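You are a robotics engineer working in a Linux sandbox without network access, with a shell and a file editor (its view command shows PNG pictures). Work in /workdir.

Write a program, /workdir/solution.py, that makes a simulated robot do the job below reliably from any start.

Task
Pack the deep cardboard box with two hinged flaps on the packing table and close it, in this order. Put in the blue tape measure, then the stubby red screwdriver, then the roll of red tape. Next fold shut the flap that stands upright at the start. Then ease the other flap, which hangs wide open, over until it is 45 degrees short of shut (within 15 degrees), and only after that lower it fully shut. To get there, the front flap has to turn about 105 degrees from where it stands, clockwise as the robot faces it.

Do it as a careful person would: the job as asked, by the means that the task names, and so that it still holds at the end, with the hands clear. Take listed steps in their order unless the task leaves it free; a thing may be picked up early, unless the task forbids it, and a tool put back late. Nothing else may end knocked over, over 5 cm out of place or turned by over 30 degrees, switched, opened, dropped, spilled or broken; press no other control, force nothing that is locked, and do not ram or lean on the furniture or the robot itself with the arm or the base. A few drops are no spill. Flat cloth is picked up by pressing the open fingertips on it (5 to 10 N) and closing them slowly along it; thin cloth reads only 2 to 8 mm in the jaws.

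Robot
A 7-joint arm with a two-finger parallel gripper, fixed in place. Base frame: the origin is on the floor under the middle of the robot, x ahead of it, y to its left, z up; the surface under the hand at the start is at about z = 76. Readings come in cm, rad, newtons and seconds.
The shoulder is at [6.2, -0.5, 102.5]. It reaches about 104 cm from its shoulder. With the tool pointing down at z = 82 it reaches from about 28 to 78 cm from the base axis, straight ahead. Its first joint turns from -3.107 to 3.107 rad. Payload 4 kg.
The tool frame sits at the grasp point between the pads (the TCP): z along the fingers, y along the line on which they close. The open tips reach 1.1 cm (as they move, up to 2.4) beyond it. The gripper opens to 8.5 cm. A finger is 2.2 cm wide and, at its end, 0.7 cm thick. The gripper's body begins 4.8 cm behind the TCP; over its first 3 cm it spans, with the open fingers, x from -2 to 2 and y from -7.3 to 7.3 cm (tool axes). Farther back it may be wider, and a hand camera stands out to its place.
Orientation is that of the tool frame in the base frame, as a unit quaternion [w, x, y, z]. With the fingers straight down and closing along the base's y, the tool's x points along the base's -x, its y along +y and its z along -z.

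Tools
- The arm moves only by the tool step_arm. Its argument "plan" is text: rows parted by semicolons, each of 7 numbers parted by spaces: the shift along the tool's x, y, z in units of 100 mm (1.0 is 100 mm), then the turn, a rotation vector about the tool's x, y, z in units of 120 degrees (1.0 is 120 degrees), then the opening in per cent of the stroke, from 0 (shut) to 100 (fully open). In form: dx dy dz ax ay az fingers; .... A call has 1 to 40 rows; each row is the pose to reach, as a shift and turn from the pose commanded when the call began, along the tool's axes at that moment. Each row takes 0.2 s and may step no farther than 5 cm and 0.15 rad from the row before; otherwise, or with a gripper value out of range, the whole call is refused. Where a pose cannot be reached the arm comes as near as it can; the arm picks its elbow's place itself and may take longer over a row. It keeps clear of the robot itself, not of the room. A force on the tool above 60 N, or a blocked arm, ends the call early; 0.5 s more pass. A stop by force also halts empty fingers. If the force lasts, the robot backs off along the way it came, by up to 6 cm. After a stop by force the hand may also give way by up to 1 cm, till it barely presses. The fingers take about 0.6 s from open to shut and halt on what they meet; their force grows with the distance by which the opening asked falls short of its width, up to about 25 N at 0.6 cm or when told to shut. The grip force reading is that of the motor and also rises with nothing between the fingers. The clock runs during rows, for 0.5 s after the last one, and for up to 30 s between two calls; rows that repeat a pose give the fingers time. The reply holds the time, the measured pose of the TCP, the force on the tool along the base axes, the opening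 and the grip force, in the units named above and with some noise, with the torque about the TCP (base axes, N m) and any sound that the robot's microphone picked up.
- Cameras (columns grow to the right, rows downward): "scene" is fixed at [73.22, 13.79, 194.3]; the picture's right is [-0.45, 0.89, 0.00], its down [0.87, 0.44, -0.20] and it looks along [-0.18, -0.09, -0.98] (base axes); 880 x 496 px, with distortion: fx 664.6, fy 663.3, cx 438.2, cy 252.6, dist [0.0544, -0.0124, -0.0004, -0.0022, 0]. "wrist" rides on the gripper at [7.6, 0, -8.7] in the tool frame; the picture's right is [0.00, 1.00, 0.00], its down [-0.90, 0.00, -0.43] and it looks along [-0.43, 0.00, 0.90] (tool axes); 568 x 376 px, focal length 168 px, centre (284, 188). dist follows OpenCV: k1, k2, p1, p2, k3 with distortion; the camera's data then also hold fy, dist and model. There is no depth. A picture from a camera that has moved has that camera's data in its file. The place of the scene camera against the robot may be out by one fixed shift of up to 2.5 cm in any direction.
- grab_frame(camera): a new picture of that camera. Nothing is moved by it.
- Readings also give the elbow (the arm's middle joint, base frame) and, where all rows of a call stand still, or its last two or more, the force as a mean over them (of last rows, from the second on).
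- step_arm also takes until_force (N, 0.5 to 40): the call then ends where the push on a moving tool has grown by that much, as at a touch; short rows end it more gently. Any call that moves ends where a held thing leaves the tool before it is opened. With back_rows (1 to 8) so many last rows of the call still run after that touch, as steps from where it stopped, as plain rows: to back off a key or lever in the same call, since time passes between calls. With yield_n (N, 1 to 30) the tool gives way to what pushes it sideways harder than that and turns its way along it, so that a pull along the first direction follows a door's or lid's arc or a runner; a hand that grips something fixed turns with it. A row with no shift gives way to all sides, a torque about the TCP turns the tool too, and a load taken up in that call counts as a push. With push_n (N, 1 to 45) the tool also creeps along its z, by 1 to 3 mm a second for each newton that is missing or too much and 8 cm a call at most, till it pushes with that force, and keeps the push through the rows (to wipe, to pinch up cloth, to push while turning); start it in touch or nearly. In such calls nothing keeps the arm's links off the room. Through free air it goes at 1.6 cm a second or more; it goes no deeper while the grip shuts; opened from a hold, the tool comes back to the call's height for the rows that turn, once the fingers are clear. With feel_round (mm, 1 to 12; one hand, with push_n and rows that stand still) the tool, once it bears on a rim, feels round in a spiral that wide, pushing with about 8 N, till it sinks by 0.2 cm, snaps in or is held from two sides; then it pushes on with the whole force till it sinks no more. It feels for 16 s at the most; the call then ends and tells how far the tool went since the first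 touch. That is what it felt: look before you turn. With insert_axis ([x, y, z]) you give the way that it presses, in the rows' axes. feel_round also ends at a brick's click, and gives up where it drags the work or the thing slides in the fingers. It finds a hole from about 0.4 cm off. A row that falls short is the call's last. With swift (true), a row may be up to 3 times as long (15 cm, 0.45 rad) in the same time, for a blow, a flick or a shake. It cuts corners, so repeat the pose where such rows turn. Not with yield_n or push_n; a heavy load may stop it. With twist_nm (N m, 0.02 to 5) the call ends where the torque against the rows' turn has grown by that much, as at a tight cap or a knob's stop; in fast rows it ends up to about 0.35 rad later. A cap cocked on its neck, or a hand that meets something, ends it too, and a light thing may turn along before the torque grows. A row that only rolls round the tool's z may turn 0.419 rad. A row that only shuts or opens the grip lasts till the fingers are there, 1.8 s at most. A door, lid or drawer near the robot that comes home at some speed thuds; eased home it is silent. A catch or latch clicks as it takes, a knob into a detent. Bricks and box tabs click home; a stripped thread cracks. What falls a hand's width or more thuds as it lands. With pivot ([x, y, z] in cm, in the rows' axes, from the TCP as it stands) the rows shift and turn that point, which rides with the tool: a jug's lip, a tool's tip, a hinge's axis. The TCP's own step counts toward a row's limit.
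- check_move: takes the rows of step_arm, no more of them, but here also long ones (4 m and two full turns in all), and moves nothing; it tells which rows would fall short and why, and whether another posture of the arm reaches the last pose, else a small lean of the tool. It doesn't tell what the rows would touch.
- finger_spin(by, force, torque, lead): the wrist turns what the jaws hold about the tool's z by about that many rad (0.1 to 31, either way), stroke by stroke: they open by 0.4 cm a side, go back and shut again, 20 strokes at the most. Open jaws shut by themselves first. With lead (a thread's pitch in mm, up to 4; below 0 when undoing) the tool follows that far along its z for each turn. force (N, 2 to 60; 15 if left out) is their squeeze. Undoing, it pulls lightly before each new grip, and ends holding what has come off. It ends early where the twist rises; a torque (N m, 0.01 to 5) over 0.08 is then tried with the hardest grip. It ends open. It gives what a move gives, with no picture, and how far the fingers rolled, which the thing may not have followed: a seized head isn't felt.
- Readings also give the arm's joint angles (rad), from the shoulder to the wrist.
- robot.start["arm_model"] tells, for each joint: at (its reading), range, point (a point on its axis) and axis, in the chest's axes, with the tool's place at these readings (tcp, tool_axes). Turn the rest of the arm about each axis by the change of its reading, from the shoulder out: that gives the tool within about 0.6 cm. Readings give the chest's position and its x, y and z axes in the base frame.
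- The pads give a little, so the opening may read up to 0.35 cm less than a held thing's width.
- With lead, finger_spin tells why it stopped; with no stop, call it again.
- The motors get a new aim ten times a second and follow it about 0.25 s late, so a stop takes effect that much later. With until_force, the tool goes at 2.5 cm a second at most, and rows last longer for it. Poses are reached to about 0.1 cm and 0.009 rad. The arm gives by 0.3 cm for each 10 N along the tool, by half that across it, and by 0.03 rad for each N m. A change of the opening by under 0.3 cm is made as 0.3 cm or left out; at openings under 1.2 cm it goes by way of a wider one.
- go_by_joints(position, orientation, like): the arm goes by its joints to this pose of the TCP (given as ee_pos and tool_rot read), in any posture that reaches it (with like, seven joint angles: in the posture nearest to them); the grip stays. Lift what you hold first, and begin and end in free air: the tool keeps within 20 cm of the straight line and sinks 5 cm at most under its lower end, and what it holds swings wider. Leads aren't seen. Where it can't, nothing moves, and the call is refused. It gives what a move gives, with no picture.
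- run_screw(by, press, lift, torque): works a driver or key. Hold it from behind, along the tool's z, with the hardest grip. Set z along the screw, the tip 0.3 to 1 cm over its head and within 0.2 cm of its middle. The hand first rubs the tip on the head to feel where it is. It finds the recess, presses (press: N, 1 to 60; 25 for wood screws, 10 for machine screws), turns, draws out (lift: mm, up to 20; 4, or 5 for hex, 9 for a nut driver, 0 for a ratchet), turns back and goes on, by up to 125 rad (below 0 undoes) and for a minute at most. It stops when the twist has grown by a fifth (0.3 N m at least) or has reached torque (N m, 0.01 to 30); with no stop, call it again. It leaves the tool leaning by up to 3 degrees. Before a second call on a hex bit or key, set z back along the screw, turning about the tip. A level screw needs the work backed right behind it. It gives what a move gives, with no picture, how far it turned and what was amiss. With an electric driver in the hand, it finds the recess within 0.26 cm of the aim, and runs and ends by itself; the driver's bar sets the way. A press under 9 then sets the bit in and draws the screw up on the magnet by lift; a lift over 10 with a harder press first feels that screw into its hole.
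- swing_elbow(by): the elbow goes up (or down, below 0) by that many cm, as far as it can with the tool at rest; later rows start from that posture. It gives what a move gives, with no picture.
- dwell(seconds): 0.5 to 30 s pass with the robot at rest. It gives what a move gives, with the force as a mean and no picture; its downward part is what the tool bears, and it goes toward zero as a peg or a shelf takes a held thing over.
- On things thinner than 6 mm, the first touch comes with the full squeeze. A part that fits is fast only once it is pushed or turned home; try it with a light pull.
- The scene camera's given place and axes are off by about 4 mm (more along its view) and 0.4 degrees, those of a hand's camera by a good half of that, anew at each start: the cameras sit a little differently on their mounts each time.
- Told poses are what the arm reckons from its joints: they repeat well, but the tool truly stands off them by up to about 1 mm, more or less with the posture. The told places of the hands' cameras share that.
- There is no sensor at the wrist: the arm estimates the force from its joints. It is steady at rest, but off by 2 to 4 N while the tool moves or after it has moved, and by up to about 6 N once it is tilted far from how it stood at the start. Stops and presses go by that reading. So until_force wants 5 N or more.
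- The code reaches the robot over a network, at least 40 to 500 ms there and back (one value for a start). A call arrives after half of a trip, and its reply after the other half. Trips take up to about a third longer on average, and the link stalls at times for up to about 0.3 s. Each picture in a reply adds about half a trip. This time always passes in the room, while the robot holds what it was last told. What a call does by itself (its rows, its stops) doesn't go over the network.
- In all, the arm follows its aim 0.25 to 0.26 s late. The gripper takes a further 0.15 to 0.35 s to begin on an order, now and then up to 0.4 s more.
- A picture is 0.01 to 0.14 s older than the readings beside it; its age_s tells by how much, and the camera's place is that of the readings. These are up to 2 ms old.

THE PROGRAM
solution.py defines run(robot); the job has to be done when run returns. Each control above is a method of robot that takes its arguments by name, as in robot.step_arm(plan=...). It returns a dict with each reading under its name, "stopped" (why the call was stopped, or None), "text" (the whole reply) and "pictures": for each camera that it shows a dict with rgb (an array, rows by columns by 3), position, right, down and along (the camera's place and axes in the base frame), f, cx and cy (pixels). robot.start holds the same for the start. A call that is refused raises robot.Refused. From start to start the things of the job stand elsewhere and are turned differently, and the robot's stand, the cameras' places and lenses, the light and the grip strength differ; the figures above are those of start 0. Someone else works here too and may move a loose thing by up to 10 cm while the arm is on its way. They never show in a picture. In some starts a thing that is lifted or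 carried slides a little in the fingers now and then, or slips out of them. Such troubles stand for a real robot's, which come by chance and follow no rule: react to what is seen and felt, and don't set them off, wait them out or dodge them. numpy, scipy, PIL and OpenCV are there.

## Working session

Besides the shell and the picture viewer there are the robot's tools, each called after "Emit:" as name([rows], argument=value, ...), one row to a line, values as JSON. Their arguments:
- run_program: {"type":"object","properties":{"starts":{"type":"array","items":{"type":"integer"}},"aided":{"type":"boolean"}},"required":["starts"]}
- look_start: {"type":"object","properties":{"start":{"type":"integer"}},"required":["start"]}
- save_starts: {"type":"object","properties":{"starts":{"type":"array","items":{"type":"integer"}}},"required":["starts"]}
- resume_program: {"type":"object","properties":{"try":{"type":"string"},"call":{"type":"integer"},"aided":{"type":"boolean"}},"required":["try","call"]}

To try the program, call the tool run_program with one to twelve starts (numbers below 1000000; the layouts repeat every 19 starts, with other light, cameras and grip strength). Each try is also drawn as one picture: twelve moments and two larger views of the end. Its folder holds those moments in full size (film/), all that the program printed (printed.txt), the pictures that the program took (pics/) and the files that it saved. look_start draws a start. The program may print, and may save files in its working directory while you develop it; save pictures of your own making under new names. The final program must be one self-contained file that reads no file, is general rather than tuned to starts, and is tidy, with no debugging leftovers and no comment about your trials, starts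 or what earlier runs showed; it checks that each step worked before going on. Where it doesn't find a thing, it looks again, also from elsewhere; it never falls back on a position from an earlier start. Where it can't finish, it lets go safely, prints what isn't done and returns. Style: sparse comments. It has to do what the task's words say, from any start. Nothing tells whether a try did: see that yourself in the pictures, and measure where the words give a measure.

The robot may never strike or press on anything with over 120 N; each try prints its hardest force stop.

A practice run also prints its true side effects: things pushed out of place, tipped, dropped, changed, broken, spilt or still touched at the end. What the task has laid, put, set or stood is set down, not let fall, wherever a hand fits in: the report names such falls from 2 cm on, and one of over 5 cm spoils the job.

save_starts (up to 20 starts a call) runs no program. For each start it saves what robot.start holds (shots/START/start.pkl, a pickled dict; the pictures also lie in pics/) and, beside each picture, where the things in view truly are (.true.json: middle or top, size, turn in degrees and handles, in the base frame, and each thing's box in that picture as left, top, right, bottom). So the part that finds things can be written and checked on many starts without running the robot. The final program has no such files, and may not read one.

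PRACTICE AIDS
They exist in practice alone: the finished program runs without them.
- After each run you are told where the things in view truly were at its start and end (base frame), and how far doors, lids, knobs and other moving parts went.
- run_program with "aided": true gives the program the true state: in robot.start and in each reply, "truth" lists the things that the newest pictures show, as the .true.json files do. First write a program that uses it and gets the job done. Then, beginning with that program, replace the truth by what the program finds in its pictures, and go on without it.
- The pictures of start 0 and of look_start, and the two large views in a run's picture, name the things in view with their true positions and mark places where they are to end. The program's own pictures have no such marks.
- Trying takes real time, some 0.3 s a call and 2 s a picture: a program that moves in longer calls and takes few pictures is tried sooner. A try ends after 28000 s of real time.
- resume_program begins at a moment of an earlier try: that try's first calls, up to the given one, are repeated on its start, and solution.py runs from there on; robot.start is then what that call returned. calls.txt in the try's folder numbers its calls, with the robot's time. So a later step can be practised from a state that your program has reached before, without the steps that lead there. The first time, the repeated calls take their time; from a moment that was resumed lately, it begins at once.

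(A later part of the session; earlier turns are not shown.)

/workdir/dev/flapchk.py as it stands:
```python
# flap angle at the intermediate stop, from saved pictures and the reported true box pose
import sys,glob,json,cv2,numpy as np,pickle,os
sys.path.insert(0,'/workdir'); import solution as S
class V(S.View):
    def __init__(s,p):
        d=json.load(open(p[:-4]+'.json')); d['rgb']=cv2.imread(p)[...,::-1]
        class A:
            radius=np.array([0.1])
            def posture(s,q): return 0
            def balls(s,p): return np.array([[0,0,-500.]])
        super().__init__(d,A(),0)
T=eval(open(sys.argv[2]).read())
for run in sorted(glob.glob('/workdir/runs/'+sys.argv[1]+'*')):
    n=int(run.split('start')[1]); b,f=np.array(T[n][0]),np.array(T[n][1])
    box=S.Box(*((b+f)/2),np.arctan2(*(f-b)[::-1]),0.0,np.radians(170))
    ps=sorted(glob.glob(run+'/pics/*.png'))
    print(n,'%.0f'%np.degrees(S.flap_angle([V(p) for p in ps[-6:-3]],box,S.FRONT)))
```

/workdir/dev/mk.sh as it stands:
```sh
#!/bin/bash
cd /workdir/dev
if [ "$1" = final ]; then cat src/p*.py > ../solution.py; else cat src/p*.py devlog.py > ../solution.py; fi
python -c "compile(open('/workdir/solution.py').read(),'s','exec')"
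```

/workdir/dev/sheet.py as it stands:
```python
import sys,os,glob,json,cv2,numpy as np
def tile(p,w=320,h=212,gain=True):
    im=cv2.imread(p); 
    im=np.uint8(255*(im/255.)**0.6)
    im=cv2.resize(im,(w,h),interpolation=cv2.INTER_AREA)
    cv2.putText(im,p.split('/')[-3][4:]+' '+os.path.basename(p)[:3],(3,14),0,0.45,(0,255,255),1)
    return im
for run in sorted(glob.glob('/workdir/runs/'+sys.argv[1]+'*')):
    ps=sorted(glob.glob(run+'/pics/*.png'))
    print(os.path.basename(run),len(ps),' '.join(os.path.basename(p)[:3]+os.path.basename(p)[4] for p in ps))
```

```bash
cd /workdir/dev; for r in ../runs/038_*; do awk -v r=$(basename $r) '/^> fold/{f=$0} /thud/{print r, f, $0}' $r/dev.txt; done | cut -c1-160; grep "flap_angle" ../runs/038*/dev.txt | sed 's/.*038_//; s/\/dev.txt:flap_angle//' | paste - - -
```

```text
038_start121 > fold (1, 0, 5)   #43 step t112.1 [31.08, -59.88, 105.98] F[1.6, 0.9, 1.4] w0.00 g24 heard: thud
038_start123 > fold (1, 0, 5)   #41 step t124.2 [75.14, 3.57, 105.98] F[-0.5, -0.2, -1.1] w0.00 g16 heard: thud
start111 0 true [0.6, 150.6]	start111 46 true [0.3, 45.8]	start111 1 true [0.0, 0.4]
start119 0 true [0.7, 150.6]	start119 46 true [0.4, 45.9]	start119 0 true [0.1, 0.6]
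start120 0 true [0.6, 150.7]	start120 45 true [0.2, 44.6]	start120 1 true [-0.0, 0.6]
start121 0 true [0.5, 150.6]	start121 46 true [0.2, 45.9]	start121 0 true [-0.0, 0.2]
start123 0 true [0.7, 150.6]	start123 45 true [0.3, 45.0]	start123 0 true [0.1, 0.4]
start124 0 true [0.3, 150.6]	start124 47 true [-0.0, 46.3]	start124 0 true [-0.0, 0.5]
start134 0 true [0.3, 150.6]	start134 45 true [-0.0, 46.0]	start134 0 true [-0.0, 0.6]
start136 1 true [0.6, 150.6]	start136 46 true [0.3, 45.5]	start136 0 true [0.0, 0.6]
start140 0 true [0.4, 150.6]	start140 46 true [0.1, 45.2]	start140 0 true [-0.0, 0.4]
start142 1 true [0.9, 150.6]	start142 48 true [0.5, 46.2]	start142 0 true [0.3, 0.7]
start147 0 true [0.2, 150.6]	start147 45 true [-0.0, 44.0]	start147 0 true [-0.0, 0.4]
start149 0 true [0.2, 150.6]	start149 46 true [-0.0, 46.1]	start149 0 true [-0.0, 0.7]
```

```bash
cd /workdir/dev; ./mk.sh final; cp -r src src_v6; cd ..; wc -l solution.py; awk 'length>120' solution.py; python -m pyflakes solution.py 2>&1 | head; python - <<'E'
import re,ast
s=open('/workdir/solution.py').read(); t=ast.parse(s)
names=set()
for n in ast.walk(t):
    if isinstance(n,(ast.FunctionDef,ast.ClassDef)): names.add(n.name)
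    if isinstance(n,ast.Name) and isinstance(n.ctx,ast.Store): names.add(n.id)
    if isinstance(n,ast.Attribute) and isinstance(n.ctx,ast.Store): names.add(n.attr)
    if isinstance(n,ast.alias): names.add(n.asname or n.name)
    if isinstance(n,ast.arg): names.add(n.arg)
print('used once:',[n for n in names if len(re.findall(r'\b'+re.escape(n)+r'\b',s))<2])
print([l for l in s.split('\n') if re.search(r'\bopen\(|truth|pickle|print\(|start \d',l)])
E
grep -n "#" solution.py; md5sum solution.py
```

```text
1407 solution.py
python3.13: No module named pyflakes
used once: []
['                    print(f"The {item.name} left the hand over the box and is nowhere outside it.")', '                print(f"The flap sank {-left:.0f} degrees past where it was pushed.")', '            print(f"Stopped: {trouble}. Not done: {\', \'.join(name for name, _ in steps[count:])}.")', '    print("The box is packed and shut.")']
60:# ---------------------------------------------------------------- the arm and the room
62:# A block in the room; the parts of the robot named in `spare` are allowed to touch it.
206:            # step_arm adds no motion along the null space of the Jacobian, so a path must not need any
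371:# ---------------------------------------------------------------- things and motion plans
396:    looks: list  # convex parts as (colour, points); the first colour is the one to search for
400:    tips: float  # height of the fingertips in the grasp
401:    leans: tuple  # tolerable lean of the hand about y and about x
402:    grip: float = 0.0  # x of the place to hold
403:    ways: int = 1  # from how many directions it can be gripped; 0 for any
404:    leeway: float = 0.8  # how far the grasp must keep from other things
436:# What to pack, in order: its name, the ways it may lie, and where along the box it goes.
610:# ---------------------------------------------------------------- seeing
612:BOX_SHOWS = 0.35  # the least edge strength at which a fit of the box is believed
874:    play, solids = square_grid(0.8, 5)[:, None], [box.block(), box.flap(-end)]  # play: each camera's own error
974:# ---------------------------------------------------------------- moving
976:# The thing in the hand, the tool pose that took it, and the joint path that led out from there.
1093:# ---------------------------------------------------------------- the job
1114:    # Looking
1216:    # Packing
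1294:        after = {**before, "rgb": self.picture()["rgb"]}  # as if the hand had not moved
1363:    # Closing
efbe70c03efc88c8928eef8fec7719e5  solution.py
```

Emit:
run_program(starts=[200,201,202,203,204,205,206,207,208,209])

```text
start 200: the program ran to its end; ended at 311 s after 137 calls; force stops 0; side effects: none; picture: runs/039_start200/film.png
truly, at the start (base frame, cm): tape measure middle [68.2, 20.0, 79.3], turned 95.0 degrees; open cardboard box middle [49.8, -22.4, 89.5], turned 132.0 degrees; stubby screwdriver middle [59.9, 18.7, 77.6], turned -82.0 degrees; insulating tape middle [29.3, 25.6, 76.9], turned 179.0 degrees; back flap middle [35.2, -35.8, 112.6], turned to 90.0 degrees (shut 0.0, open 170.0); front flap middle [70.6, -3.4, 107.9], turned to 150.3 degrees (shut 0.0, open 170.0)
truly, at the end (base frame, cm): open cardboard box middle [49.8, -22.4, 89.5], turned 132.0 degrees; insulating tape middle [48.8, -21.7, 77.3], turned 128.0 degrees; back flap middle [42.2, -29.4, 103.1], turned to 0.1 degrees (shut 0.0, open 170.0); front flap middle [57.3, -15.6, 103.3], turned to 0.7 degrees (shut 0.0, open 170.0)
truly, parts that move: back flap turns from 0 (shut) to 170 (open) degrees: 90 at the start, 0.1 to 90 on the way, 0.1 at the end; front flap turns from 0 (shut) to 170 (open) degrees: 150.3 at the start, 0.7 to 150.8 on the way, 0.7 at the end
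The box is packed and shut.

start 201: the program ran to its end; ended at 372 s after 149 calls; force stops 0; side effects: none; picture: runs/039_start201/film.png
truly, at the start (base frame, cm): tape measure middle [49.6, 17.0, 79.3], turned 90.0 degrees; open cardboard box middle [84.6, -10.0, 89.5], turned 174.0 degrees; stubby screwdriver middle [40.4, 25.0, 77.6], turned 81.0 degrees; insulating tape middle [47.3, -12.3, 76.9], turned -17.0 degrees; back flap middle [82.7, -29.7, 112.6], turned to 90.0 degrees (shut 0.0, open 170.0); front flap middle [87.3, 18.1, 107.9], turned to 150.3 degrees (shut 0.0, open 170.0)
truly, at the end (base frame, cm): open cardboard box middle [84.6, -10.0, 89.5], turned 174.0 degrees; insulating tape middle [86.1, -10.0, 77.3], turned 72.0 degrees; back flap middle [83.6, -20.3, 103.1], turned to -0.0 degrees (shut 0.0, open 170.0); front flap middle [85.6, 0.1, 103.3], turned to 0.9 degrees (shut 0.0, open 170.0)
truly, parts that move: back flap turns from 0 (shut) to 170 (open) degrees: 90 at the start, -0 to 90 on the way, -0 at the end; front flap turns from 0 (shut) to 170 (open) degrees: 150.3 at the start, 0.9 to 150.9 on the way, 0.9 at the end
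The box is packed and shut.

start 202: the program ran to its end; ended at 300 s after 128 calls; force stops 0; side effects: none; picture: runs/039_start202/film.png
truly, at the start (base frame, cm): tape measure middle [30.1, 40.2, 79.3], turned 53.0 degrees; open cardboard box middle [75.7, 6.5, 89.5], turned -176.0 degrees; stubby screwdriver middle [40.4, 24.8, 77.6], turned 112.0 degrees; insulating tape middle [55.9, 12.5, 76.9], turned 149.0 degrees; back flap middle [77.2, -13.3, 112.6], turned to 90.0 degrees (shut 0.0, open 170.0); front flap middle [73.5, 34.6, 107.9], turned to 150.3 degrees (shut 0.0, open 170.0)
truly, at the end (base frame, cm): open cardboard box middle [75.7, 6.5, 89.5], turned -176.0 degrees; insulating tape middle [74.8, 6.6, 77.3], turned 41.0 degrees; back flap middle [76.5, -3.8, 103.1], turned to -0.0 degrees (shut 0.0, open 170.0); front flap middle [74.9, 16.6, 103.2], turned to 0.4 degrees (shut 0.0, open 170.0)
truly, parts that move: back flap turns from 0 (shut) to 170 (open) degrees: 90 at the start, 0 to 90 on the way, -0 at the end; front flap turns from 0 (shut) to 170 (open) degrees: 150.3 at the start, 0.4 to 150.8 on the way, 0.4 at the end
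The box is packed and shut.

start 203: the program ran to its end; ended at 320 s after 132 calls; force stops 0; side effects: none; picture: runs/039_start203/film.png
truly, at the start (base frame, cm): tape measure middle [45.5, 66.0, 79.3], turned -158.0 degrees; open cardboard box middle [58.6, 22.8, 89.5], turned -90.0 degrees; stubby screwdriver middle [42.1, 52.7, 77.6], turned -104.0 degrees; insulating tape middle [33.3, 44.8, 76.9], turned 44.0 degrees; back flap middle [78.4, 23.0, 112.6], turned to 90.0 degrees (shut 0.0, open 170.0); front flap middle [30.4, 22.6, 107.9], turned to 150.3 degrees (shut 0.0, open 170.0)
truly, at the end (base frame, cm): open cardboard box middle [58.6, 22.8, 89.5], turned -90.0 degrees; insulating tape middle [58.5, 22.1, 77.3], turned 20.0 degrees; back flap middle [68.9, 22.9, 103.2], turned to 0.2 degrees (shut 0.0, open 170.0); front flap middle [48.5, 22.8, 103.2], turned to 0.4 degrees (shut 0.0, open 170.0)
truly, parts that move: back flap turns from 0 (shut) to 170 (open) degrees: 90 at the start, 0.2 to 90 on the way, 0.2 at the end; front flap turns from 0 (shut) to 170 (open) degrees: 150.3 at the start, 0.4 to 150.8 on the way, 0.4 at the end
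The box is packed and shut.

start 204: the program ran to its end; ended at 330 s after 139 calls; force stops 0; side effects: none; picture: runs/039_start204/film.png
truly, at the start (base frame, cm): tape measure middle [38.0, 69.3, 79.3], turned -2.0 degrees; open cardboard box middle [50.8, 36.2, 89.5], turned -31.0 degrees; stubby screwdriver middle [25.6, 56.7, 77.6], turned -82.0 degrees; insulating tape middle [8.0, 60.4, 76.9], turned -91.0 degrees; back flap middle [60.9, 53.2, 112.6], turned to 90.0 degrees (shut 0.0, open 170.0); front flap middle [36.3, 12.0, 107.9], turned to 150.3 degrees (shut 0.0, open 170.0)
truly, at the end (base frame, cm): open cardboard box middle [50.8, 36.2, 89.5], turned -31.0 degrees; insulating tape middle [49.0, 37.0, 77.3], turned 114.0 degrees; back flap middle [56.1, 45.1, 103.2], turned to 0.1 degrees (shut 0.0, open 170.0); front flap middle [45.6, 27.5, 103.2], turned to 0.3 degrees (shut 0.0, open 170.0)
truly, parts that move: back flap turns from 0 (shut) to 170 (open) degrees: 90 at the start, 0.1 to 90 on the way, 0.1 at the end; front flap turns from 0 (shut) to 170 (open) degrees: 150.3 at the start, 0.3 to 150.9 on the way, 0.3 at the end
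The box is packed and shut.

start 205: the program ran to its end; ended at 330 s after 149 calls; force stops 0; side effects: none; picture: runs/039_start205/film.png
truly, at the start (base frame, cm): tape measure middle [46.3, 29.4, 79.3], turned -154.0 degrees; open cardboard box middle [77.7, 16.5, 89.5], turned 173.0 degrees; stubby screwdriver middle [50.4, -1.5, 77.6], turned 160.0 degrees; insulating tape middle [56.9, -20.1, 76.9], turned 41.0 degrees; back flap middle [75.4, -3.2, 112.6], turned to 90.0 degrees (shut 0.0, open 170.0); front flap middle [81.0, 44.5, 107.9], turned to 150.3 degrees (shut 0.0, open 170.0)
truly, at the end (base frame, cm): open cardboard box middle [77.7, 16.5, 89.5], turned 173.0 degrees; insulating tape middle [75.9, 16.8, 77.3], turned 26.0 degrees; back flap middle [76.5, 6.3, 103.1], turned to -0.0 degrees (shut 0.0, open 170.0); front flap middle [78.9, 26.6, 103.2], turned to 0.6 degrees (shut 0.0, open 170.0)
truly, parts that move: back flap turns from 0 (shut) to 170 (open) degrees: 90 at the start, 0 to 90 on the way, -0 at the end; front flap turns from 0 (shut) to 170 (open) degrees: 150.3 at the start, 0.6 to 150.8 on the way, 0.6 at the end
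The box is packed and shut.

start 206: the program ran to its end; ended at 360 s after 150 calls; force stops 0; side effects: none; picture: runs/039_start206/film.png
truly, at the start (base frame, cm): tape measure middle [35.9, -22.8, 79.3], turned 119.0 degrees; open cardboard box middle [71.7, -18.5, 89.5], turned 137.0 degrees; stubby screwdriver middle [34.0, -5.0, 77.6], turned -160.0 degrees; insulating tape middle [30.8, -33.9, 76.9], turned 88.0 degrees; back flap middle [58.2, -33.0, 112.6], turned to 90.0 degrees (shut 0.0, open 170.0); front flap middle [90.9, 2.1, 107.9], turned to 150.3 degrees (shut 0.0, open 170.0)
truly, at the end (base frame, cm): open cardboard box middle [71.7, -18.5, 89.5], turned 137.0 degrees; insulating tape middle [70.7, -17.7, 77.3], turned 138.0 degrees; back flap middle [64.7, -26.1, 103.2], turned to 0.1 degrees (shut 0.0, open 170.0); front flap middle [78.6, -11.1, 103.3], turned to 0.7 degrees (shut 0.0, open 170.0)
truly, parts that move: back flap turns from 0 (shut) to 170 (open) degrees: 90 at the start, 0.1 to 90 on the way, 0.1 at the end; front flap turns from 0 (shut) to 170 (open) degrees: 150.3 at the start, 0.7 to 150.8 on the way, 0.7 at the end
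The box is packed and shut.

start 207: the program ran to its end; ended at 393 s after 150 calls; force stops 0; side effects: none; picture: runs/039_start207/film.png
truly, at the start (base frame, cm): tape measure middle [55.7, 29.9, 79.3], turned -80.0 degrees; open cardboard box middle [77.7, -19.1, 89.5], turned -172.0 degrees; stubby screwdriver middle [35.5, 22.9, 77.6], turned 120.0 degrees; insulating tape middle [42.4, -26.7, 76.9], turned 62.0 degrees; back flap middle [80.6, -38.7, 112.6], turned to 90.0 degrees (shut 0.0, open 170.0); front flap middle [73.6, 8.8, 107.9], turned to 150.3 degrees (shut 0.0, open 170.0)
truly, at the end (base frame, cm): open cardboard box middle [77.7, -19.1, 89.5], turned -172.0 degrees; insulating tape middle [77.6, -18.1, 77.3], turned 172.0 degrees; back flap middle [79.2, -29.3, 103.1], turned to -0.0 degrees (shut 0.0, open 170.0); front flap middle [76.2, -9.1, 103.2], turned to 0.5 degrees (shut 0.0, open 170.0)
truly, parts that move: back flap turns from 0 (shut) to 170 (open) degrees: 90 at the start, 0 to 90 on the way, -0 at the end; front flap turns from 0 (shut) to 170 (open) degrees: 150.3 at the start, 0.5 to 150.8 on the way, 0.5 at the end
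The box is packed and shut.

start 208: the program ran to its end; ended at 339 s after 177 calls; force stops 0; side effects: stubby screwdriver on the floor; picture: runs/039_start208/film.png
truly, at the start (base frame, cm): tape measure middle [45.2, 25.0, 79.3], turned -73.0 degrees; open cardboard box middle [74.1, 5.7, 89.5], turned 170.0 degrees; stubby screwdriver middle [48.0, 1.6, 77.6], turned 99.0 degrees; insulating tape middle [46.3, -17.3, 76.9], turned 120.0 degrees; back flap middle [70.8, -13.8, 112.6], turned to 90.0 degrees (shut 0.0, open 170.0); front flap middle [78.8, 33.5, 107.9], turned to 150.3 degrees (shut 0.0, open 170.0)
truly, at the end (base frame, cm): tape measure middle [71.1, -4.9, 79.7], turned -147.0 degrees; open cardboard box middle [74.5, 5.7, 89.5], turned 170.0 degrees; insulating tape middle [46.3, -17.3, 76.9], turned 120.0 degrees; back flap middle [71.0, -13.8, 112.6], turned to 90.0 degrees (shut 0.0, open 170.0); front flap middle [79.4, 33.5, 107.8], turned to 151.1 degrees (shut 0.0, open 170.0)
truly, parts that move: back flap turns from 0 (shut) to 170 (open) degrees: 90 at the start, 90 to 90 on the way, 90 at the end; front flap turns from 0 (shut) to 170 (open) degrees: 150.3 at the start, 150.3 to 151.1 on the way, 151.1 at the end
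Stopped: the screwdriver was not found. Not done: put in the screwdriver, put in the roll of tape, shut the upright flap, ease the other flap to 45 degrees, shut the other flap.

start 209: the program ran to its end; ended at 418 s after 199 calls; force stops 0; side effects: none; picture: runs/039_start209/film.png
truly, at the start (base frame, cm): tape measure middle [47.8, 12.8, 79.3], turned 79.0 degrees; open cardboard box middle [75.5, 9.6, 89.5], turned -156.0 degrees; stubby screwdriver middle [33.1, 1.2, 77.6], turned 77.0 degrees; insulating tape middle [43.0, -16.1, 76.9], turned -177.0 degrees; back flap middle [83.6, -8.5, 112.6], turned to 90.0 degrees (shut 0.0, open 170.0); front flap middle [64.0, 35.4, 107.9], turned to 150.3 degrees (shut 0.0, open 170.0)
truly, at the end (base frame, cm): open cardboard box middle [75.5, 9.6, 89.5], turned -156.0 degrees; back flap middle [79.7, 0.2, 103.2], turned to 0.1 degrees (shut 0.0, open 170.0); front flap middle [71.4, 18.8, 103.2], turned to 0.5 degrees (shut 0.0, open 170.0)
truly, parts that move: back flap turns from 0 (shut) to 170 (open) degrees: 90 at the start, 0.1 to 90 on the way, 0.1 at the end; front flap turns from 0 (shut) to 170 (open) degrees: 150.3 at the start, 0.5 to 150.8 on the way, 0.5 at the end
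The roll of tape left the hand over the box and is nowhere outside it.
The box is packed and shut.
```

```bash
cd /workdir/runs; ls 039_start208 039_start208/film; cat 039_start208/calls.txt | tr '\n' ';' | cut -c1-5000; echo; ls 039_start208/pics/*.png | xargs -n1 basename | tr '\n' ' '; cat ../dev/sheet3.py
```

```text
039_start208:
calls.txt
film
film.png
pics
printed.txt
solution.py

039_start208/film:
00_0s.png
01_21s.png
02_44s.png
03_68s.png
04_98s.png
05_117s.png
06_164s.png
07_195s.png
08_241s.png
09_263s.png
10_286s.png
11_339s.png
1 0.1 s grab_frame;2 7.0 s go_by_joints;3 11.7 s go_by_joints;4 11.8 s grab_frame;5 11.9 s grab_frame;6 20.7 s grab_frame;7 20.9 s grab_frame;8 23.7 s step_arm;9 26.3 s go_by_joints;10 29.0 s go_by_joints;11 29.1 s grab_frame;12 35.9 s step_arm;13 36.0 s grab_frame;14 37.8 s step_arm;15 38.4 s grab_frame;16 40.8 s step_arm;17 40.9 s grab_frame;18 42.5 s go_by_joints;19 44.1 s go_by_joints;20 44.2 s grab_frame;21 44.3 s grab_frame;22 52.0 s go_by_joints;23 57.0 s go_by_joints;24 57.1 s grab_frame;25 57.8 s grab_frame;26 62.4 s step_arm;27 68.0 s go_by_joints;28 73.7 s go_by_joints;29 76.7 s go_by_joints;30 76.8 s grab_frame;31 84.6 s step_arm;32 84.7 s grab_frame;33 87.3 s step_arm;34 90.6 s step_arm;35 92.1 s step_arm;36 94.4 s step_arm;37 94.5 s grab_frame;38 98.1 s step_arm;39 103.6 s go_by_joints;40 103.7 s grab_frame;41 110.6 s step_arm;42 110.7 s grab_frame;43 112.7 s step_arm;44 113.3 s grab_frame;45 115.7 s step_arm;46 116.5 s step_arm;47 116.5 s grab_frame;48 116.7 s grab_frame;49 116.8 s grab_frame;50 120.6 s step_arm;51 121.5 s go_by_joints;52 121.6 s grab_frame;53 128.7 s step_arm;54 128.8 s grab_frame;55 130.6 s step_arm;56 131.2 s grab_frame;57 133.7 s step_arm;58 133.7 s grab_frame;59 135.8 s go_by_joints;60 137.9 s go_by_joints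;61 140.6 s go_by_joints;62 141.7 s go_by_joints;63 143.0 s go_by_joints;64 143.1 s grab_frame;65 155.0 s step_arm;66 159.8 s step_arm;67 160.6 s step_arm;68 162.5 s step_arm;69 164.3 s step_arm;70 166.7 s step_arm;71 166.7 s grab_frame;72 170.8 s step_arm;73 170.8 s grab_frame;74 170.9 s grab_frame;75 173.0 s step_arm;76 175.6 s go_by_joints;77 178.5 s go_by_joints;78 180.2 s go_by_joints;79 182.3 s go_by_joints;80 182.3 s grab_frame;81 188.2 s step_arm;82 188.3 s grab_frame;83 190.4 s step_arm;84 191.0 s grab_frame;85 193.4 s step_arm;86 193.5 s grab_frame;87 195.3 s go_by_joints;88 195.4 s grab_frame;89 195.5 s grab_frame;90 197.9 s step_arm;91 200.5 s go_by_joints;92 204.8 s go_by_joints;93 209.1 s go_by_joints;94 212.1 s go_by_joints;95 212.2 s grab_frame;96 214.3 s step_arm;97 215.5 s go_by_joints;98 216.9 s go_by_joints;99 216.9 s grab_frame;100 222.9 s step_arm;101 222.9 s grab_frame;102 224.6 s step_arm;103 225.1 s grab_frame;104 227.5 s step_arm;105 228.2 s step_arm;106 228.3 s grab_frame;107 228.4 s grab_frame;108 228.6 s grab_frame;109 231.0 s step_arm;110 232.1 s go_by_joints;111 232.2 s grab_frame;112 238.0 s step_arm;113 238.1 s grab_frame;114 239.9 s step_arm;115 240.6 s grab_frame;116 243.0 s step_arm;117 243.0 s grab_frame;118 244.8 s go_by_joints;119 246.1 s go_by_joints;120 246.2 s grab_frame;121 246.3 s grab_frame;122 251.2 s go_by_joints;123 255.7 s go_by_joints;124 255.8 s grab_frame;125 255.9 s grab_frame;126 257.8 s go_by_joints;127 259.3 s go_by_joints;128 259.4 s grab_frame;129 259.5 s grab_frame;130 261.5 s go_by_joints;131 263.2 s go_by_joints;132 263.3 s grab_frame;133 263.4 s grab_frame;134 265.5 s go_by_joints;135 267.4 s go_by_joints;136 267.5 s grab_frame;137 267.6 s grab_frame;138 270.2 s go_by_joints;139 272.4 s go_by_joints;140 274.7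 s go_by_joints;141 274.8 s grab_frame;142 274.9 s grab_frame;143 277.7 s go_by_joints;144 280.1 s go_by_joints;145 280.2 s grab_frame;146 280.3 s grab_frame;147 282.9 s go_by_joints;148 284.4 s go_by_joints;149 285.8 s go_by_joints;150 285.9 s grab_frame;151 286.0 s grab_frame;152 288.0 s go_by_joints;153 290.1 s go_by_joints;154 292.4 s go_by_joints;155 294.3 s go_by_joints;156 296.0 s go_by_joints;157 297.4 s go_by_joints;158 297.5 s grab_frame;159 297.6 s grab_frame;160 301.1 s go_by_joints;161 304.1 s go_by_joints;162 307.8 s go_by_joints;163 312.1 s go_by_joints;164 312.2 s grab_frame;165 312.3 s grab_frame;166 314.0 s go_by_joints;167 316.9 s go_by_joints;168 318.7 s go_by_joints;169 320.6 s go_by_joints;170 323.4 s go_by_joints;171 323.5 s grab_frame;172 326.9 s go_by_joints;173 329.8 s go_by_joints;174 329.8 s grab_frame;175 334.5 s go_by_joints;176 338.7 s go_by_joints;177 338.8 s grab_frame;

000_scene.png 000_wrist.png 001_scene.png 005_wrist.png 006_scene.png 007_scene.png 008_wrist.png 013_wrist.png 016_wrist.png 018_wrist.png 020_wrist.png 024_scene.png 025_wrist.png 030_wrist.png 031_wrist.png 039_wrist.png 042_wrist.png 048_wrist.png 053_wrist.png 056_wrist.png 058_wrist.png 061_wrist.png 063_scene.png 064_wrist.png 067_wrist.png 070_wrist.png 072_wrist.png 074_wrist.png 082_wrist.png 091_wrist.png 093_scene.png 094_wrist.png 101_wrist.png 103_wrist.png 106_wrist.png 108_wrist.png 110_scene.png 111_wrist.png 118_wrist.png 122_wrist.png 125_wrist.png 127_wrist.png 130_wrist.png 131_scene.png 132_wrist.png 135_wrist.png 137_wrist.png 139_wrist.png 142_wrist.png 145_scene.png 146_wrist.png 149_scene.png 150_wrist.png 153_scene.png 154_wrist.png 157_scene.png 158_wrist.png 161_scene.png 162_wrist.png 166_scene.png 167_wrist.png 170_scene.png 171_wrist.png 175_scene.png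 176_wrist.png 183_scene.png 184_wrist.png 189_scene.png 190_wrist.png 196_wrist.png 200_wrist.png 203_wrist.png import sys,os,glob,json,cv2,numpy as np
def tile(p,w=384,h=254):
    im=cv2.imread(p)
    g=np.clip(np.log(0.45)/np.log(max(np.median(im[60:260,120:450])/255.,0.03)),0.4,1)
    im=np.uint8(255*(im/255.)**g)
    im=cv2.resize(im,(w,h),interpolation=cv2.INTER_AREA)
    cv2.putText(im,p.split('/')[-3][4:]+' '+os.path.basename(p)[:3],(3,14),0,0.5,(0,255,255),1)
    return im
ts=[]
for spec in sys.argv[2:]:
    run,ns=spec.split(':')
    for n in ns.split(','): ts.append(tile(glob.glob(f'/workdir/runs/{run}/pics/{int(n):03d}_*.png')[0]))
while len(ts)%4: ts.append(0*ts[0])
cv2.imwrite('sheets/'+sys.argv[1]+'.png',np.vstack([np.hstack(ts[k:k+4]) for k in range(0,len(ts),4)]))
```

View /workdir/runs/039_start208/film.png

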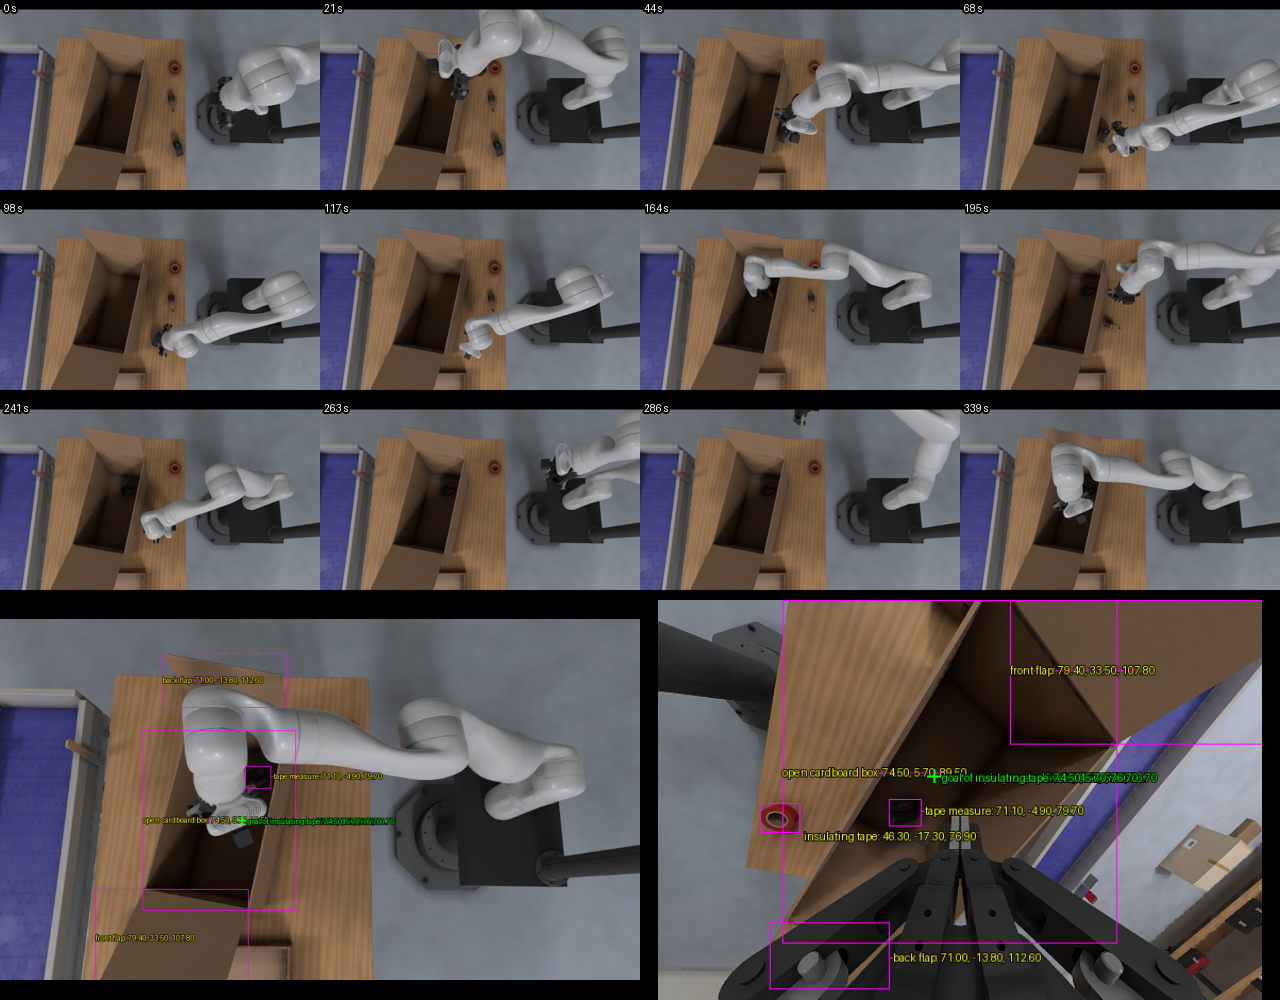

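```bash
cd /workdir/dev; python sheet3.py x 039_start208:16,18,20,25,39,42,48,56,58,61,70,74,103,106,108,111,125,127,130,137,139,142,145,146
```

```text
(no output)
```

View /workdir/dev/sheets/x.png

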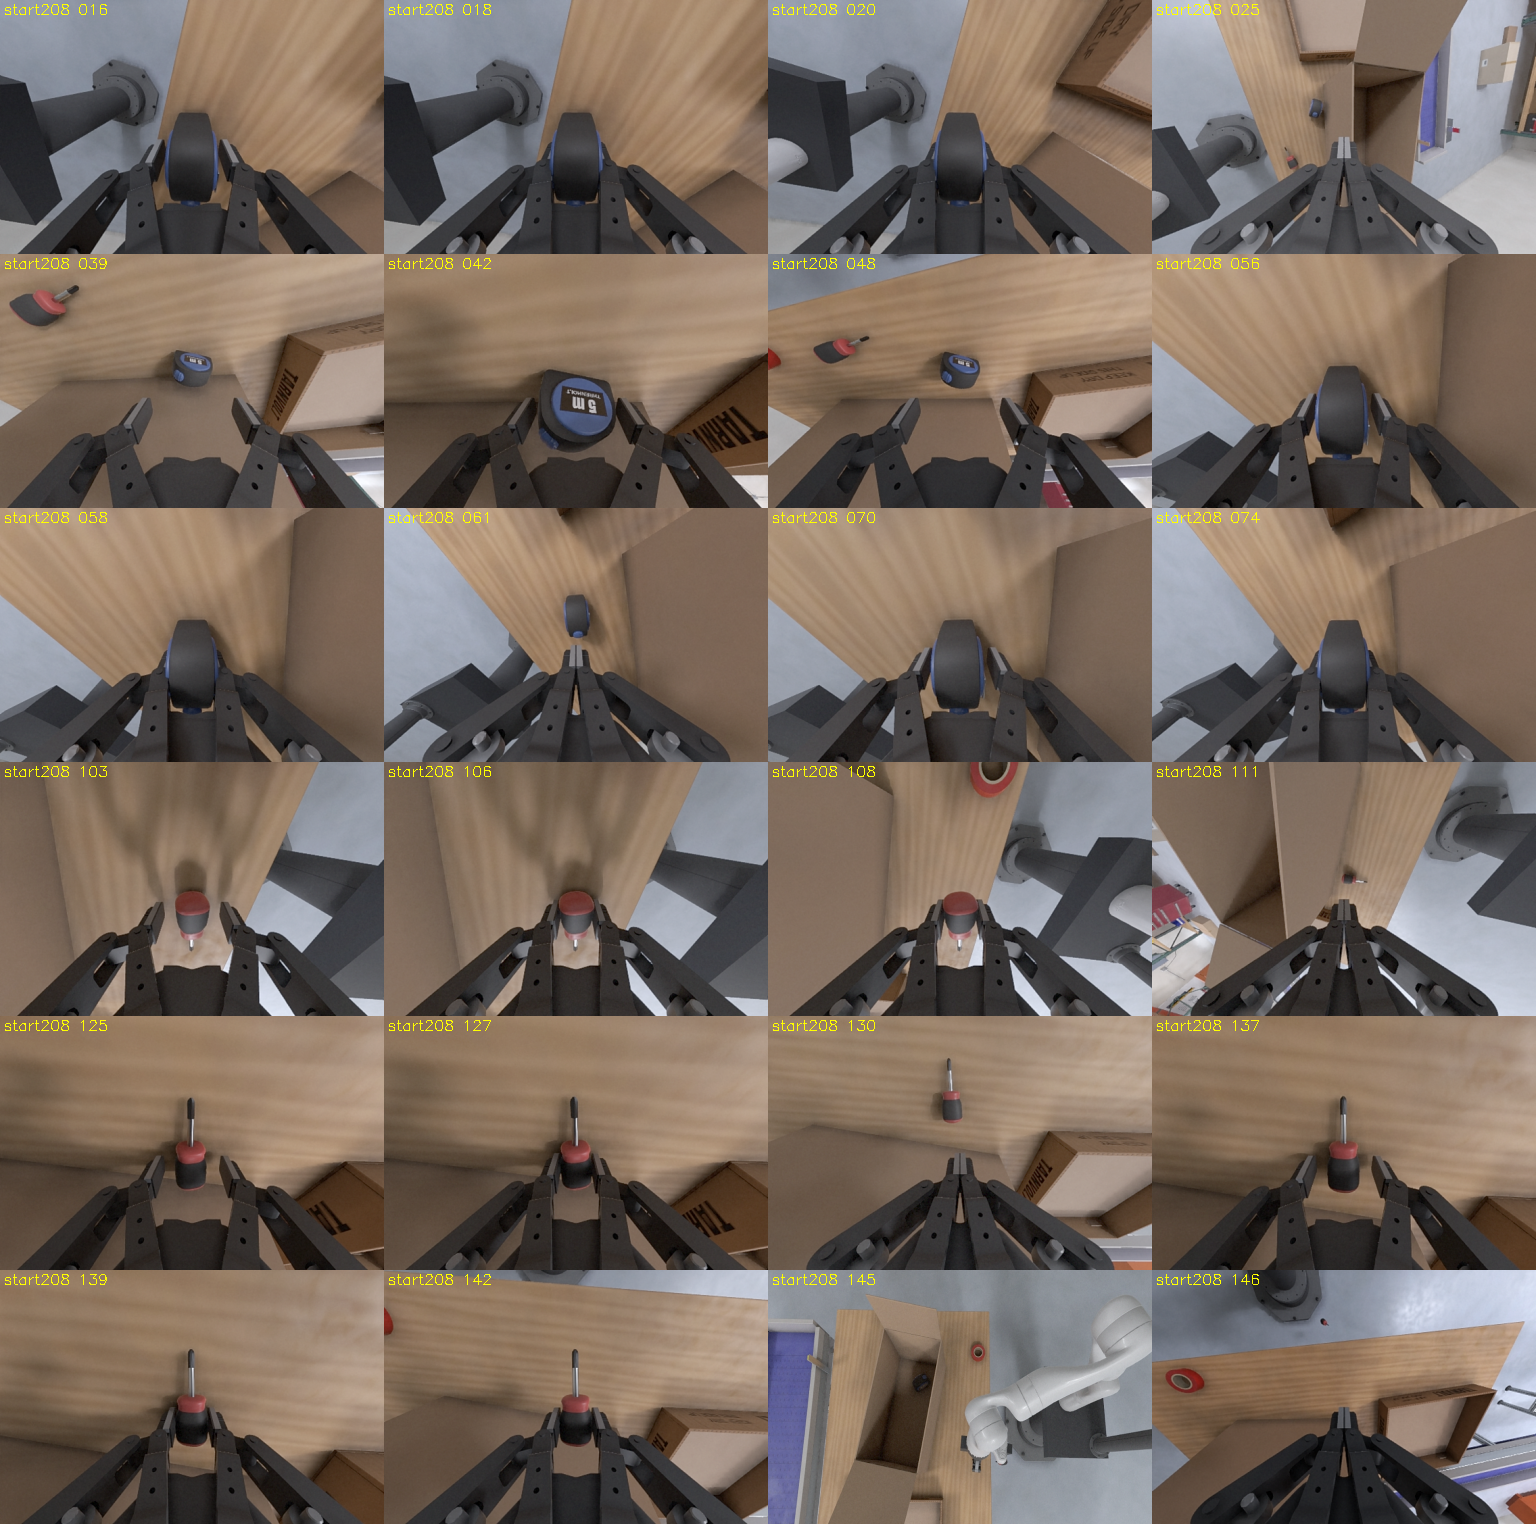

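```bash
cd /workdir/dev; sed -n '95,175p' ../runs/039_start209/calls.txt | tr '\n' ';' | sed 's/ s / /g; s/go_by_joints/go/g; s/grab_frame/PIC/g; s/step_arm/step/g'; echo; ls ../runs/039_start209/pics/*.png | xargs -n1 basename | tr '\n' ' '; cat sheet2.py
```

```text
95 202.7 go;96 204.6 go;97 204.7 PIC;98 204.9 PIC;99 207.7 go;100 210.0 go;101 210.1 PIC;102 210.3 PIC;103 212.9 step;104 215.6 go;105 215.7 PIC;106 221.4 step;107 221.6 PIC;108 223.8 step;109 224.4 PIC;110 227.0 step;111 227.1 PIC;112 229.3 go;113 231.2 go;114 232.8 go;115 234.9 go;116 235.0 PIC;117 235.3 PIC;118 237.5 go;119 237.7 PIC;120 237.9 PIC;121 239.9 go;122 240.1 PIC;123 240.4 PIC;124 242.8 go;125 244.7 go;126 244.9 PIC;127 245.1 PIC;128 247.5 go;129 249.5 go;130 249.7 PIC;131 249.9 PIC;132 253.5 go;133 256.5 go;134 258.9 go;135 259.1 PIC;136 259.5 PIC;137 262.5 go;138 265.0 go;139 265.1 PIC;140 265.4 PIC;141 268.8 go;142 268.9 PIC;143 269.2 PIC;144 272.2 go;145 274.5 go;146 277.1 go;147 277.3 PIC;148 277.5 PIC;149 280.6 go;150 283.8 go;151 287.7 go;152 292.3 go;153 292.4 PIC;154 292.7 PIC;155 296.8 go;156 300.5 go;157 300.6 PIC;158 307.5 go;159 313.7 go;160 313.8 PIC;161 315.7 step;162 320.8 go;163 323.6 go;164 327.2 go;165 329.6 go;166 332.2 step;167 339.5 step;168 347.2 step;169 349.0 step;170 349.2 PIC;171 352.6 go;172 352.7 PIC;173 352.9 PIC;174 357.2 step;175 360.1 go;
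000_scene.png 000_wrist.png 001_scene.png 005_wrist.png 007_scene.png 008_scene.png 009_wrist.png 017_wrist.png 020_wrist.png 022_wrist.png 025_wrist.png 032_wrist.png 042_wrist.png 044_scene.png 045_wrist.png 050_scene.png 051_wrist.png 055_wrist.png 058_wrist.png 060_wrist.png 064_wrist.png 065_scene.png 066_wrist.png 071_wrist.png 074_wrist.png 076_wrist.png 078_wrist.png 087_wrist.png 096_wrist.png 098_scene.png 099_wrist.png 106_wrist.png 108_wrist.png 110_wrist.png 113_wrist.png 119_scene.png 120_wrist.png 123_scene.png 124_wrist.png 127_wrist.png 130_wrist.png 132_wrist.png 134_wrist.png 140_scene.png 141_wrist.png 143_scene.png 144_wrist.png 146_scene.png 147_wrist.png 150_scene.png 151_wrist.png 154_scene.png 155_wrist.png 159_scene.png 160_wrist.png 163_scene.png 164_wrist.png 166_scene.png 167_wrist.png 171_scene.png 172_wrist.png 178_scene.png 179_wrist.png 182_wrist.png 186_wrist.png 200_wrist.png 203_wrist.png 204_scene.png 215_wrist.png 218_wrist.png 219_scene.png 226_wrist.png 228_wrist.png 229_scene.png # per run: the last look into the open box, the top view after the first fold, the 45-degree stop (wrist, scene)
import sys,os,glob,json,cv2,numpy as np
def tile(p,crop=None,w=384,h=254):
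    im=cv2.imread(p)
    g=np.clip(np.log(0.45)/np.log(max(np.median(im[60:260,120:450])/255.,0.03)),0.4,1)
    im=np.uint8(255*(im/255.)**g)
    if crop: im=im[crop[1]:crop[3],crop[0]:crop[2]]
    im=cv2.resize(im,(w,h),interpolation=cv2.INTER_AREA)
    cv2.putText(im,p.split('/')[-3][4:]+' '+os.path.basename(p)[:3],(3,14),0,0.5,(0,255,255),1)
    return im
runs=sorted(glob.glob('/workdir/runs/'+sys.argv[1]+'*'))
rows=[]
for run in runs:
    ps=sorted(glob.glob(run+'/pics/*.png'))
    rows.append([tile(ps[-10],(70,0,500,285)),tile(ps[-9]),tile(ps[-6]),tile(ps[-4],(70,0,810,490))])
for k in range(0,len(rows),5):
    cv2.imwrite(f'sheets/{sys.argv[1]}_{k//5}.png',np.vstack([np.hstack(r) for r in rows[k:k+5]]))
```

```bash
cd /workdir/dev; python - <<'E'
import cv2,numpy as np
def tile(n,crop):
    import glob
    p=glob.glob(f'/workdir/runs/039_start209/pics/{n:03d}_*.png')[0]; im=cv2.imread(p)
    im=np.uint8(255*(im/255.)**0.55); im=im[crop[1]:crop[3],crop[0]:crop[2]]
    im=cv2.resize(im,(600,400)); cv2.putText(im,str(n),(3,18),0,0.7,(0,255,255),1); return im
c=(104,20,464,260)
ts=[tile(n,c) for n in (141,144,147,179,182,186)]
cv2.imwrite('sheets/x.png',np.vstack([np.hstack(ts[:3]),np.hstack(ts[3:])]))
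E
```

```text
(no output)
```

View /workdir/dev/sheets/x.png

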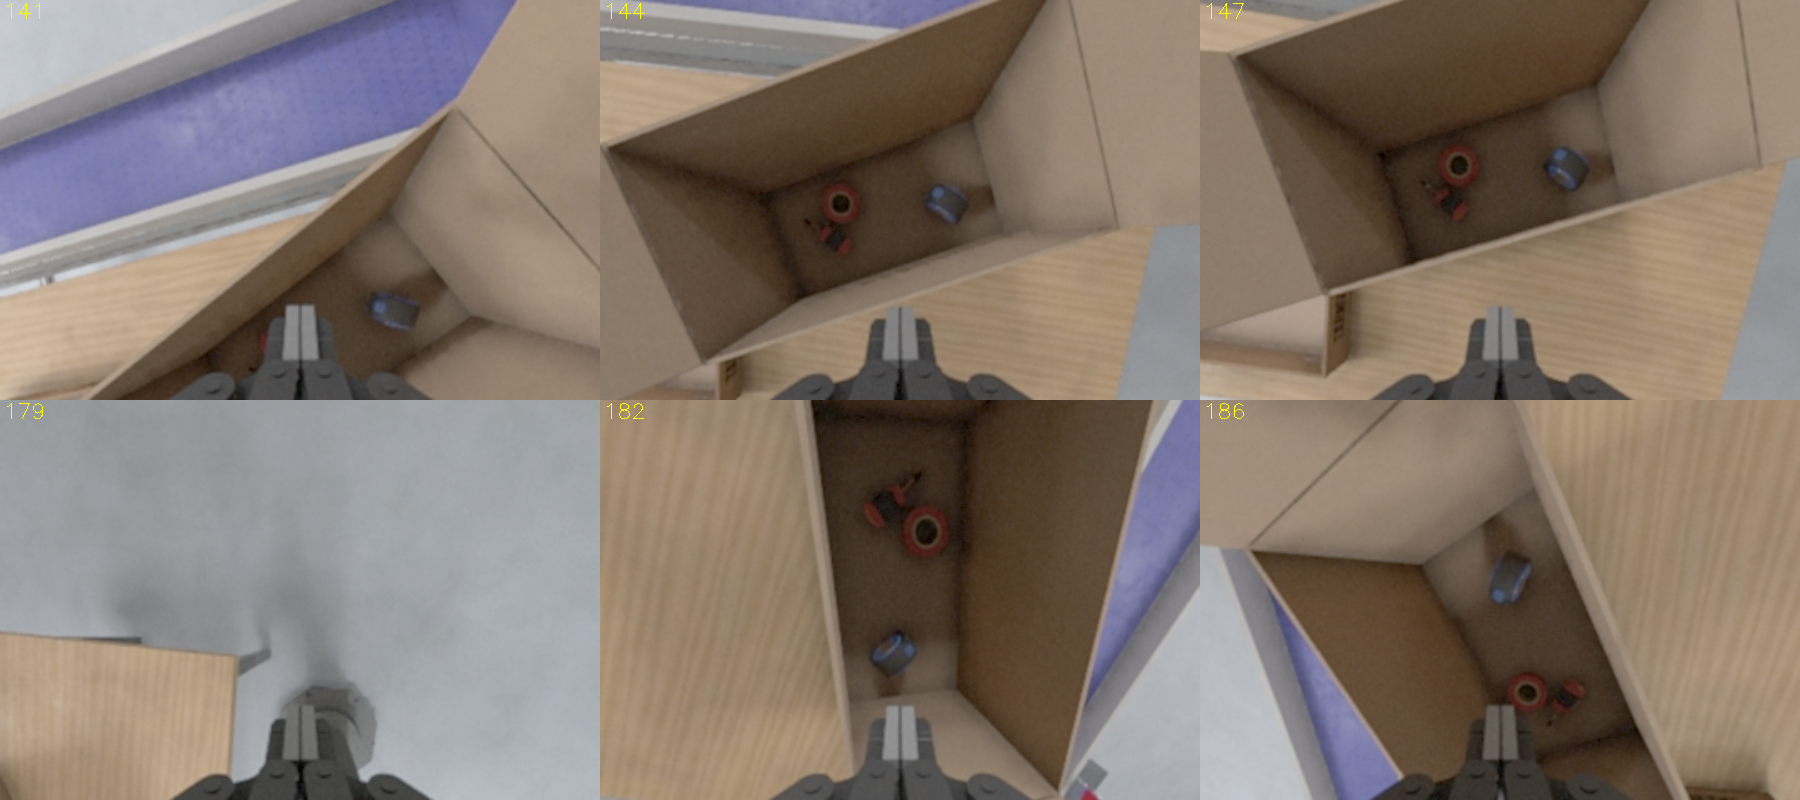

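```bash
cd /workdir/dev; export OMP_NUM_THREADS=1; cat > T039.txt <<'E'
{200:((42.2,-29.4),(57.3,-15.6)),201:((83.6,-20.3),(85.6,0.1)),202:((76.5,-3.8),(74.9,16.6)),203:((68.9,22.9),(48.5,22.8)),204:((56.1,45.1),(45.6,27.5)),205:((76.5,6.3),(78.9,26.6)),206:((64.7,-26.1),(78.6,-11.1)),207:((79.2,-29.3),(76.2,-9.1)),208:((71.0,-13.8),(79.4,33.5)),209:((79.7,0.2),(71.4,18.8))}
E
python flapchk.py 039 T039.txt; python sheet2.py 039; python sheet.py 039 2>&1 | cut -c1-330
```

```text
200 46
201 47
202 47
203 47
204 45
205 47
206 49
207 47
208 144
209 47
039_start200 38 000s 000w 001s 006w 007s 008s 009w 019w 022w 024w 026w 034w 044w 046s 047w 053w 056w 058w 060w 068w 077w 080s 081w 089w 091w 094w 096w 103w 112w 124w 128w 129s 147w 152w 153s 160w 163w 164s
039_start201 41 000s 000w 001s 005w 006s 007s 008w 014w 020w 023w 025w 028w 036w 041w 042s 056w 058s 059w 068w 070w 073w 075w 082w 091w 093s 094w 101w 103w 106w 108w 115w 124w 141w 147w 148s 164w 169w 170s 177w 179w 180s
039_start202 40 000s 000w 001s 007w 008s 009s 010w 016w 019w 021w 023w 030w 040w 042s 043w 052w 055w 057w 059w 067w 076w 079s 080w 083s 084w 089w 091w 093w 096w 102w 111w 123w 125w 126s 140w 144w 145s 152w 154w 155s
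039_start203 38 000s 000w 001s 005w 006s 007s 008w 018w 021w 023w 026w 035w 045w 047s 048w 055w 058w 060w 062w 069w 078w 081s 082w 088w 090w 092w 095w 100w 110w 129w 132w 133s 146w 149w 150s 157w 159w 160s
039_start204 39 000s 000w 001s 005w 006s 007s 008w 017w 020w 022w 024w 031w 041w 043s 044w 052w 055w 057w 060w 065w 074w 080w 081s 082w 091w 094w 096w 098w 104w 113w 133w 136w 137s 151w 156w 157s 164w 166w 167s
039_start205 46 000s 000w 001s 006w 007s 008s 009w 015w 018w 020w 022w 029w 039w 041s 042w 049s 050w 055w 058w 060w 064w 065s 066w 072w 075w 077w 079w 087w 096w 098s 099w 108w 111w 113w 115w 122w 130w 142w 144w 145s 161w 166w 167s 174w 176w 177s
039_start206 43 000s 000w 001s 005w 006s 007s 008w 017w 021w 024w 026w 029w 036w 046w 048s 049w 057w 060w 063w 065w 067w 075w 084w 087s 088w 095s 096w 099w 103w 105w 108w 110w 119w 128w 139w 141w 142s 164w 169w 170s 177w 179w 180s
039_start207 48 000s 000w 001s 005w 007s 008s 009w 012s 013w 017s 018w 023w 026w 028w 031w 035s 036w 041w 044w 046w 049w 058w 067w 070s 071w 080w 083w 085w 087w 095w 104w 106s 107w 113w 116w 118w 121w 126w 134w 147w 149w 150s 164w 168w 169s 177w 180w 181s
039_start208 72 000s 000w 001s 005w 006s 007s 008w 013w 016w 018w 020w 024s 025w 030w 031w 039w 042w 048w 053w 056w 058w 061w 063s 064w 067w 070w 072w 074w 082w 091w 093s 094w 101w 103w 106w 108w 110s 111w 118w 122w 125w 127w 130w 131s 132w 135w 137w 139w 142w 145s 146w 149s 150w 153s 154w 157s 158w 161s 162w 166s 167w 170s 171w
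039_start209 74 000s 000w 001s 005w 007s 008s 009w 017w 020w 022w 025w 032w 042w 044s 045w 050s 051w 055w 058w 060w 064w 065s 066w 071w 074w 076w 078w 087w 096w 098s 099w 106w 108w 110w 113w 119s 120w 123s 124w 127w 130w 132w 134w 140s 141w 143s 144w 146s 147w 150s 151w 154s 155w 159s 160w 163s 164w 166s 167w 171s 172w 178s 179w
```

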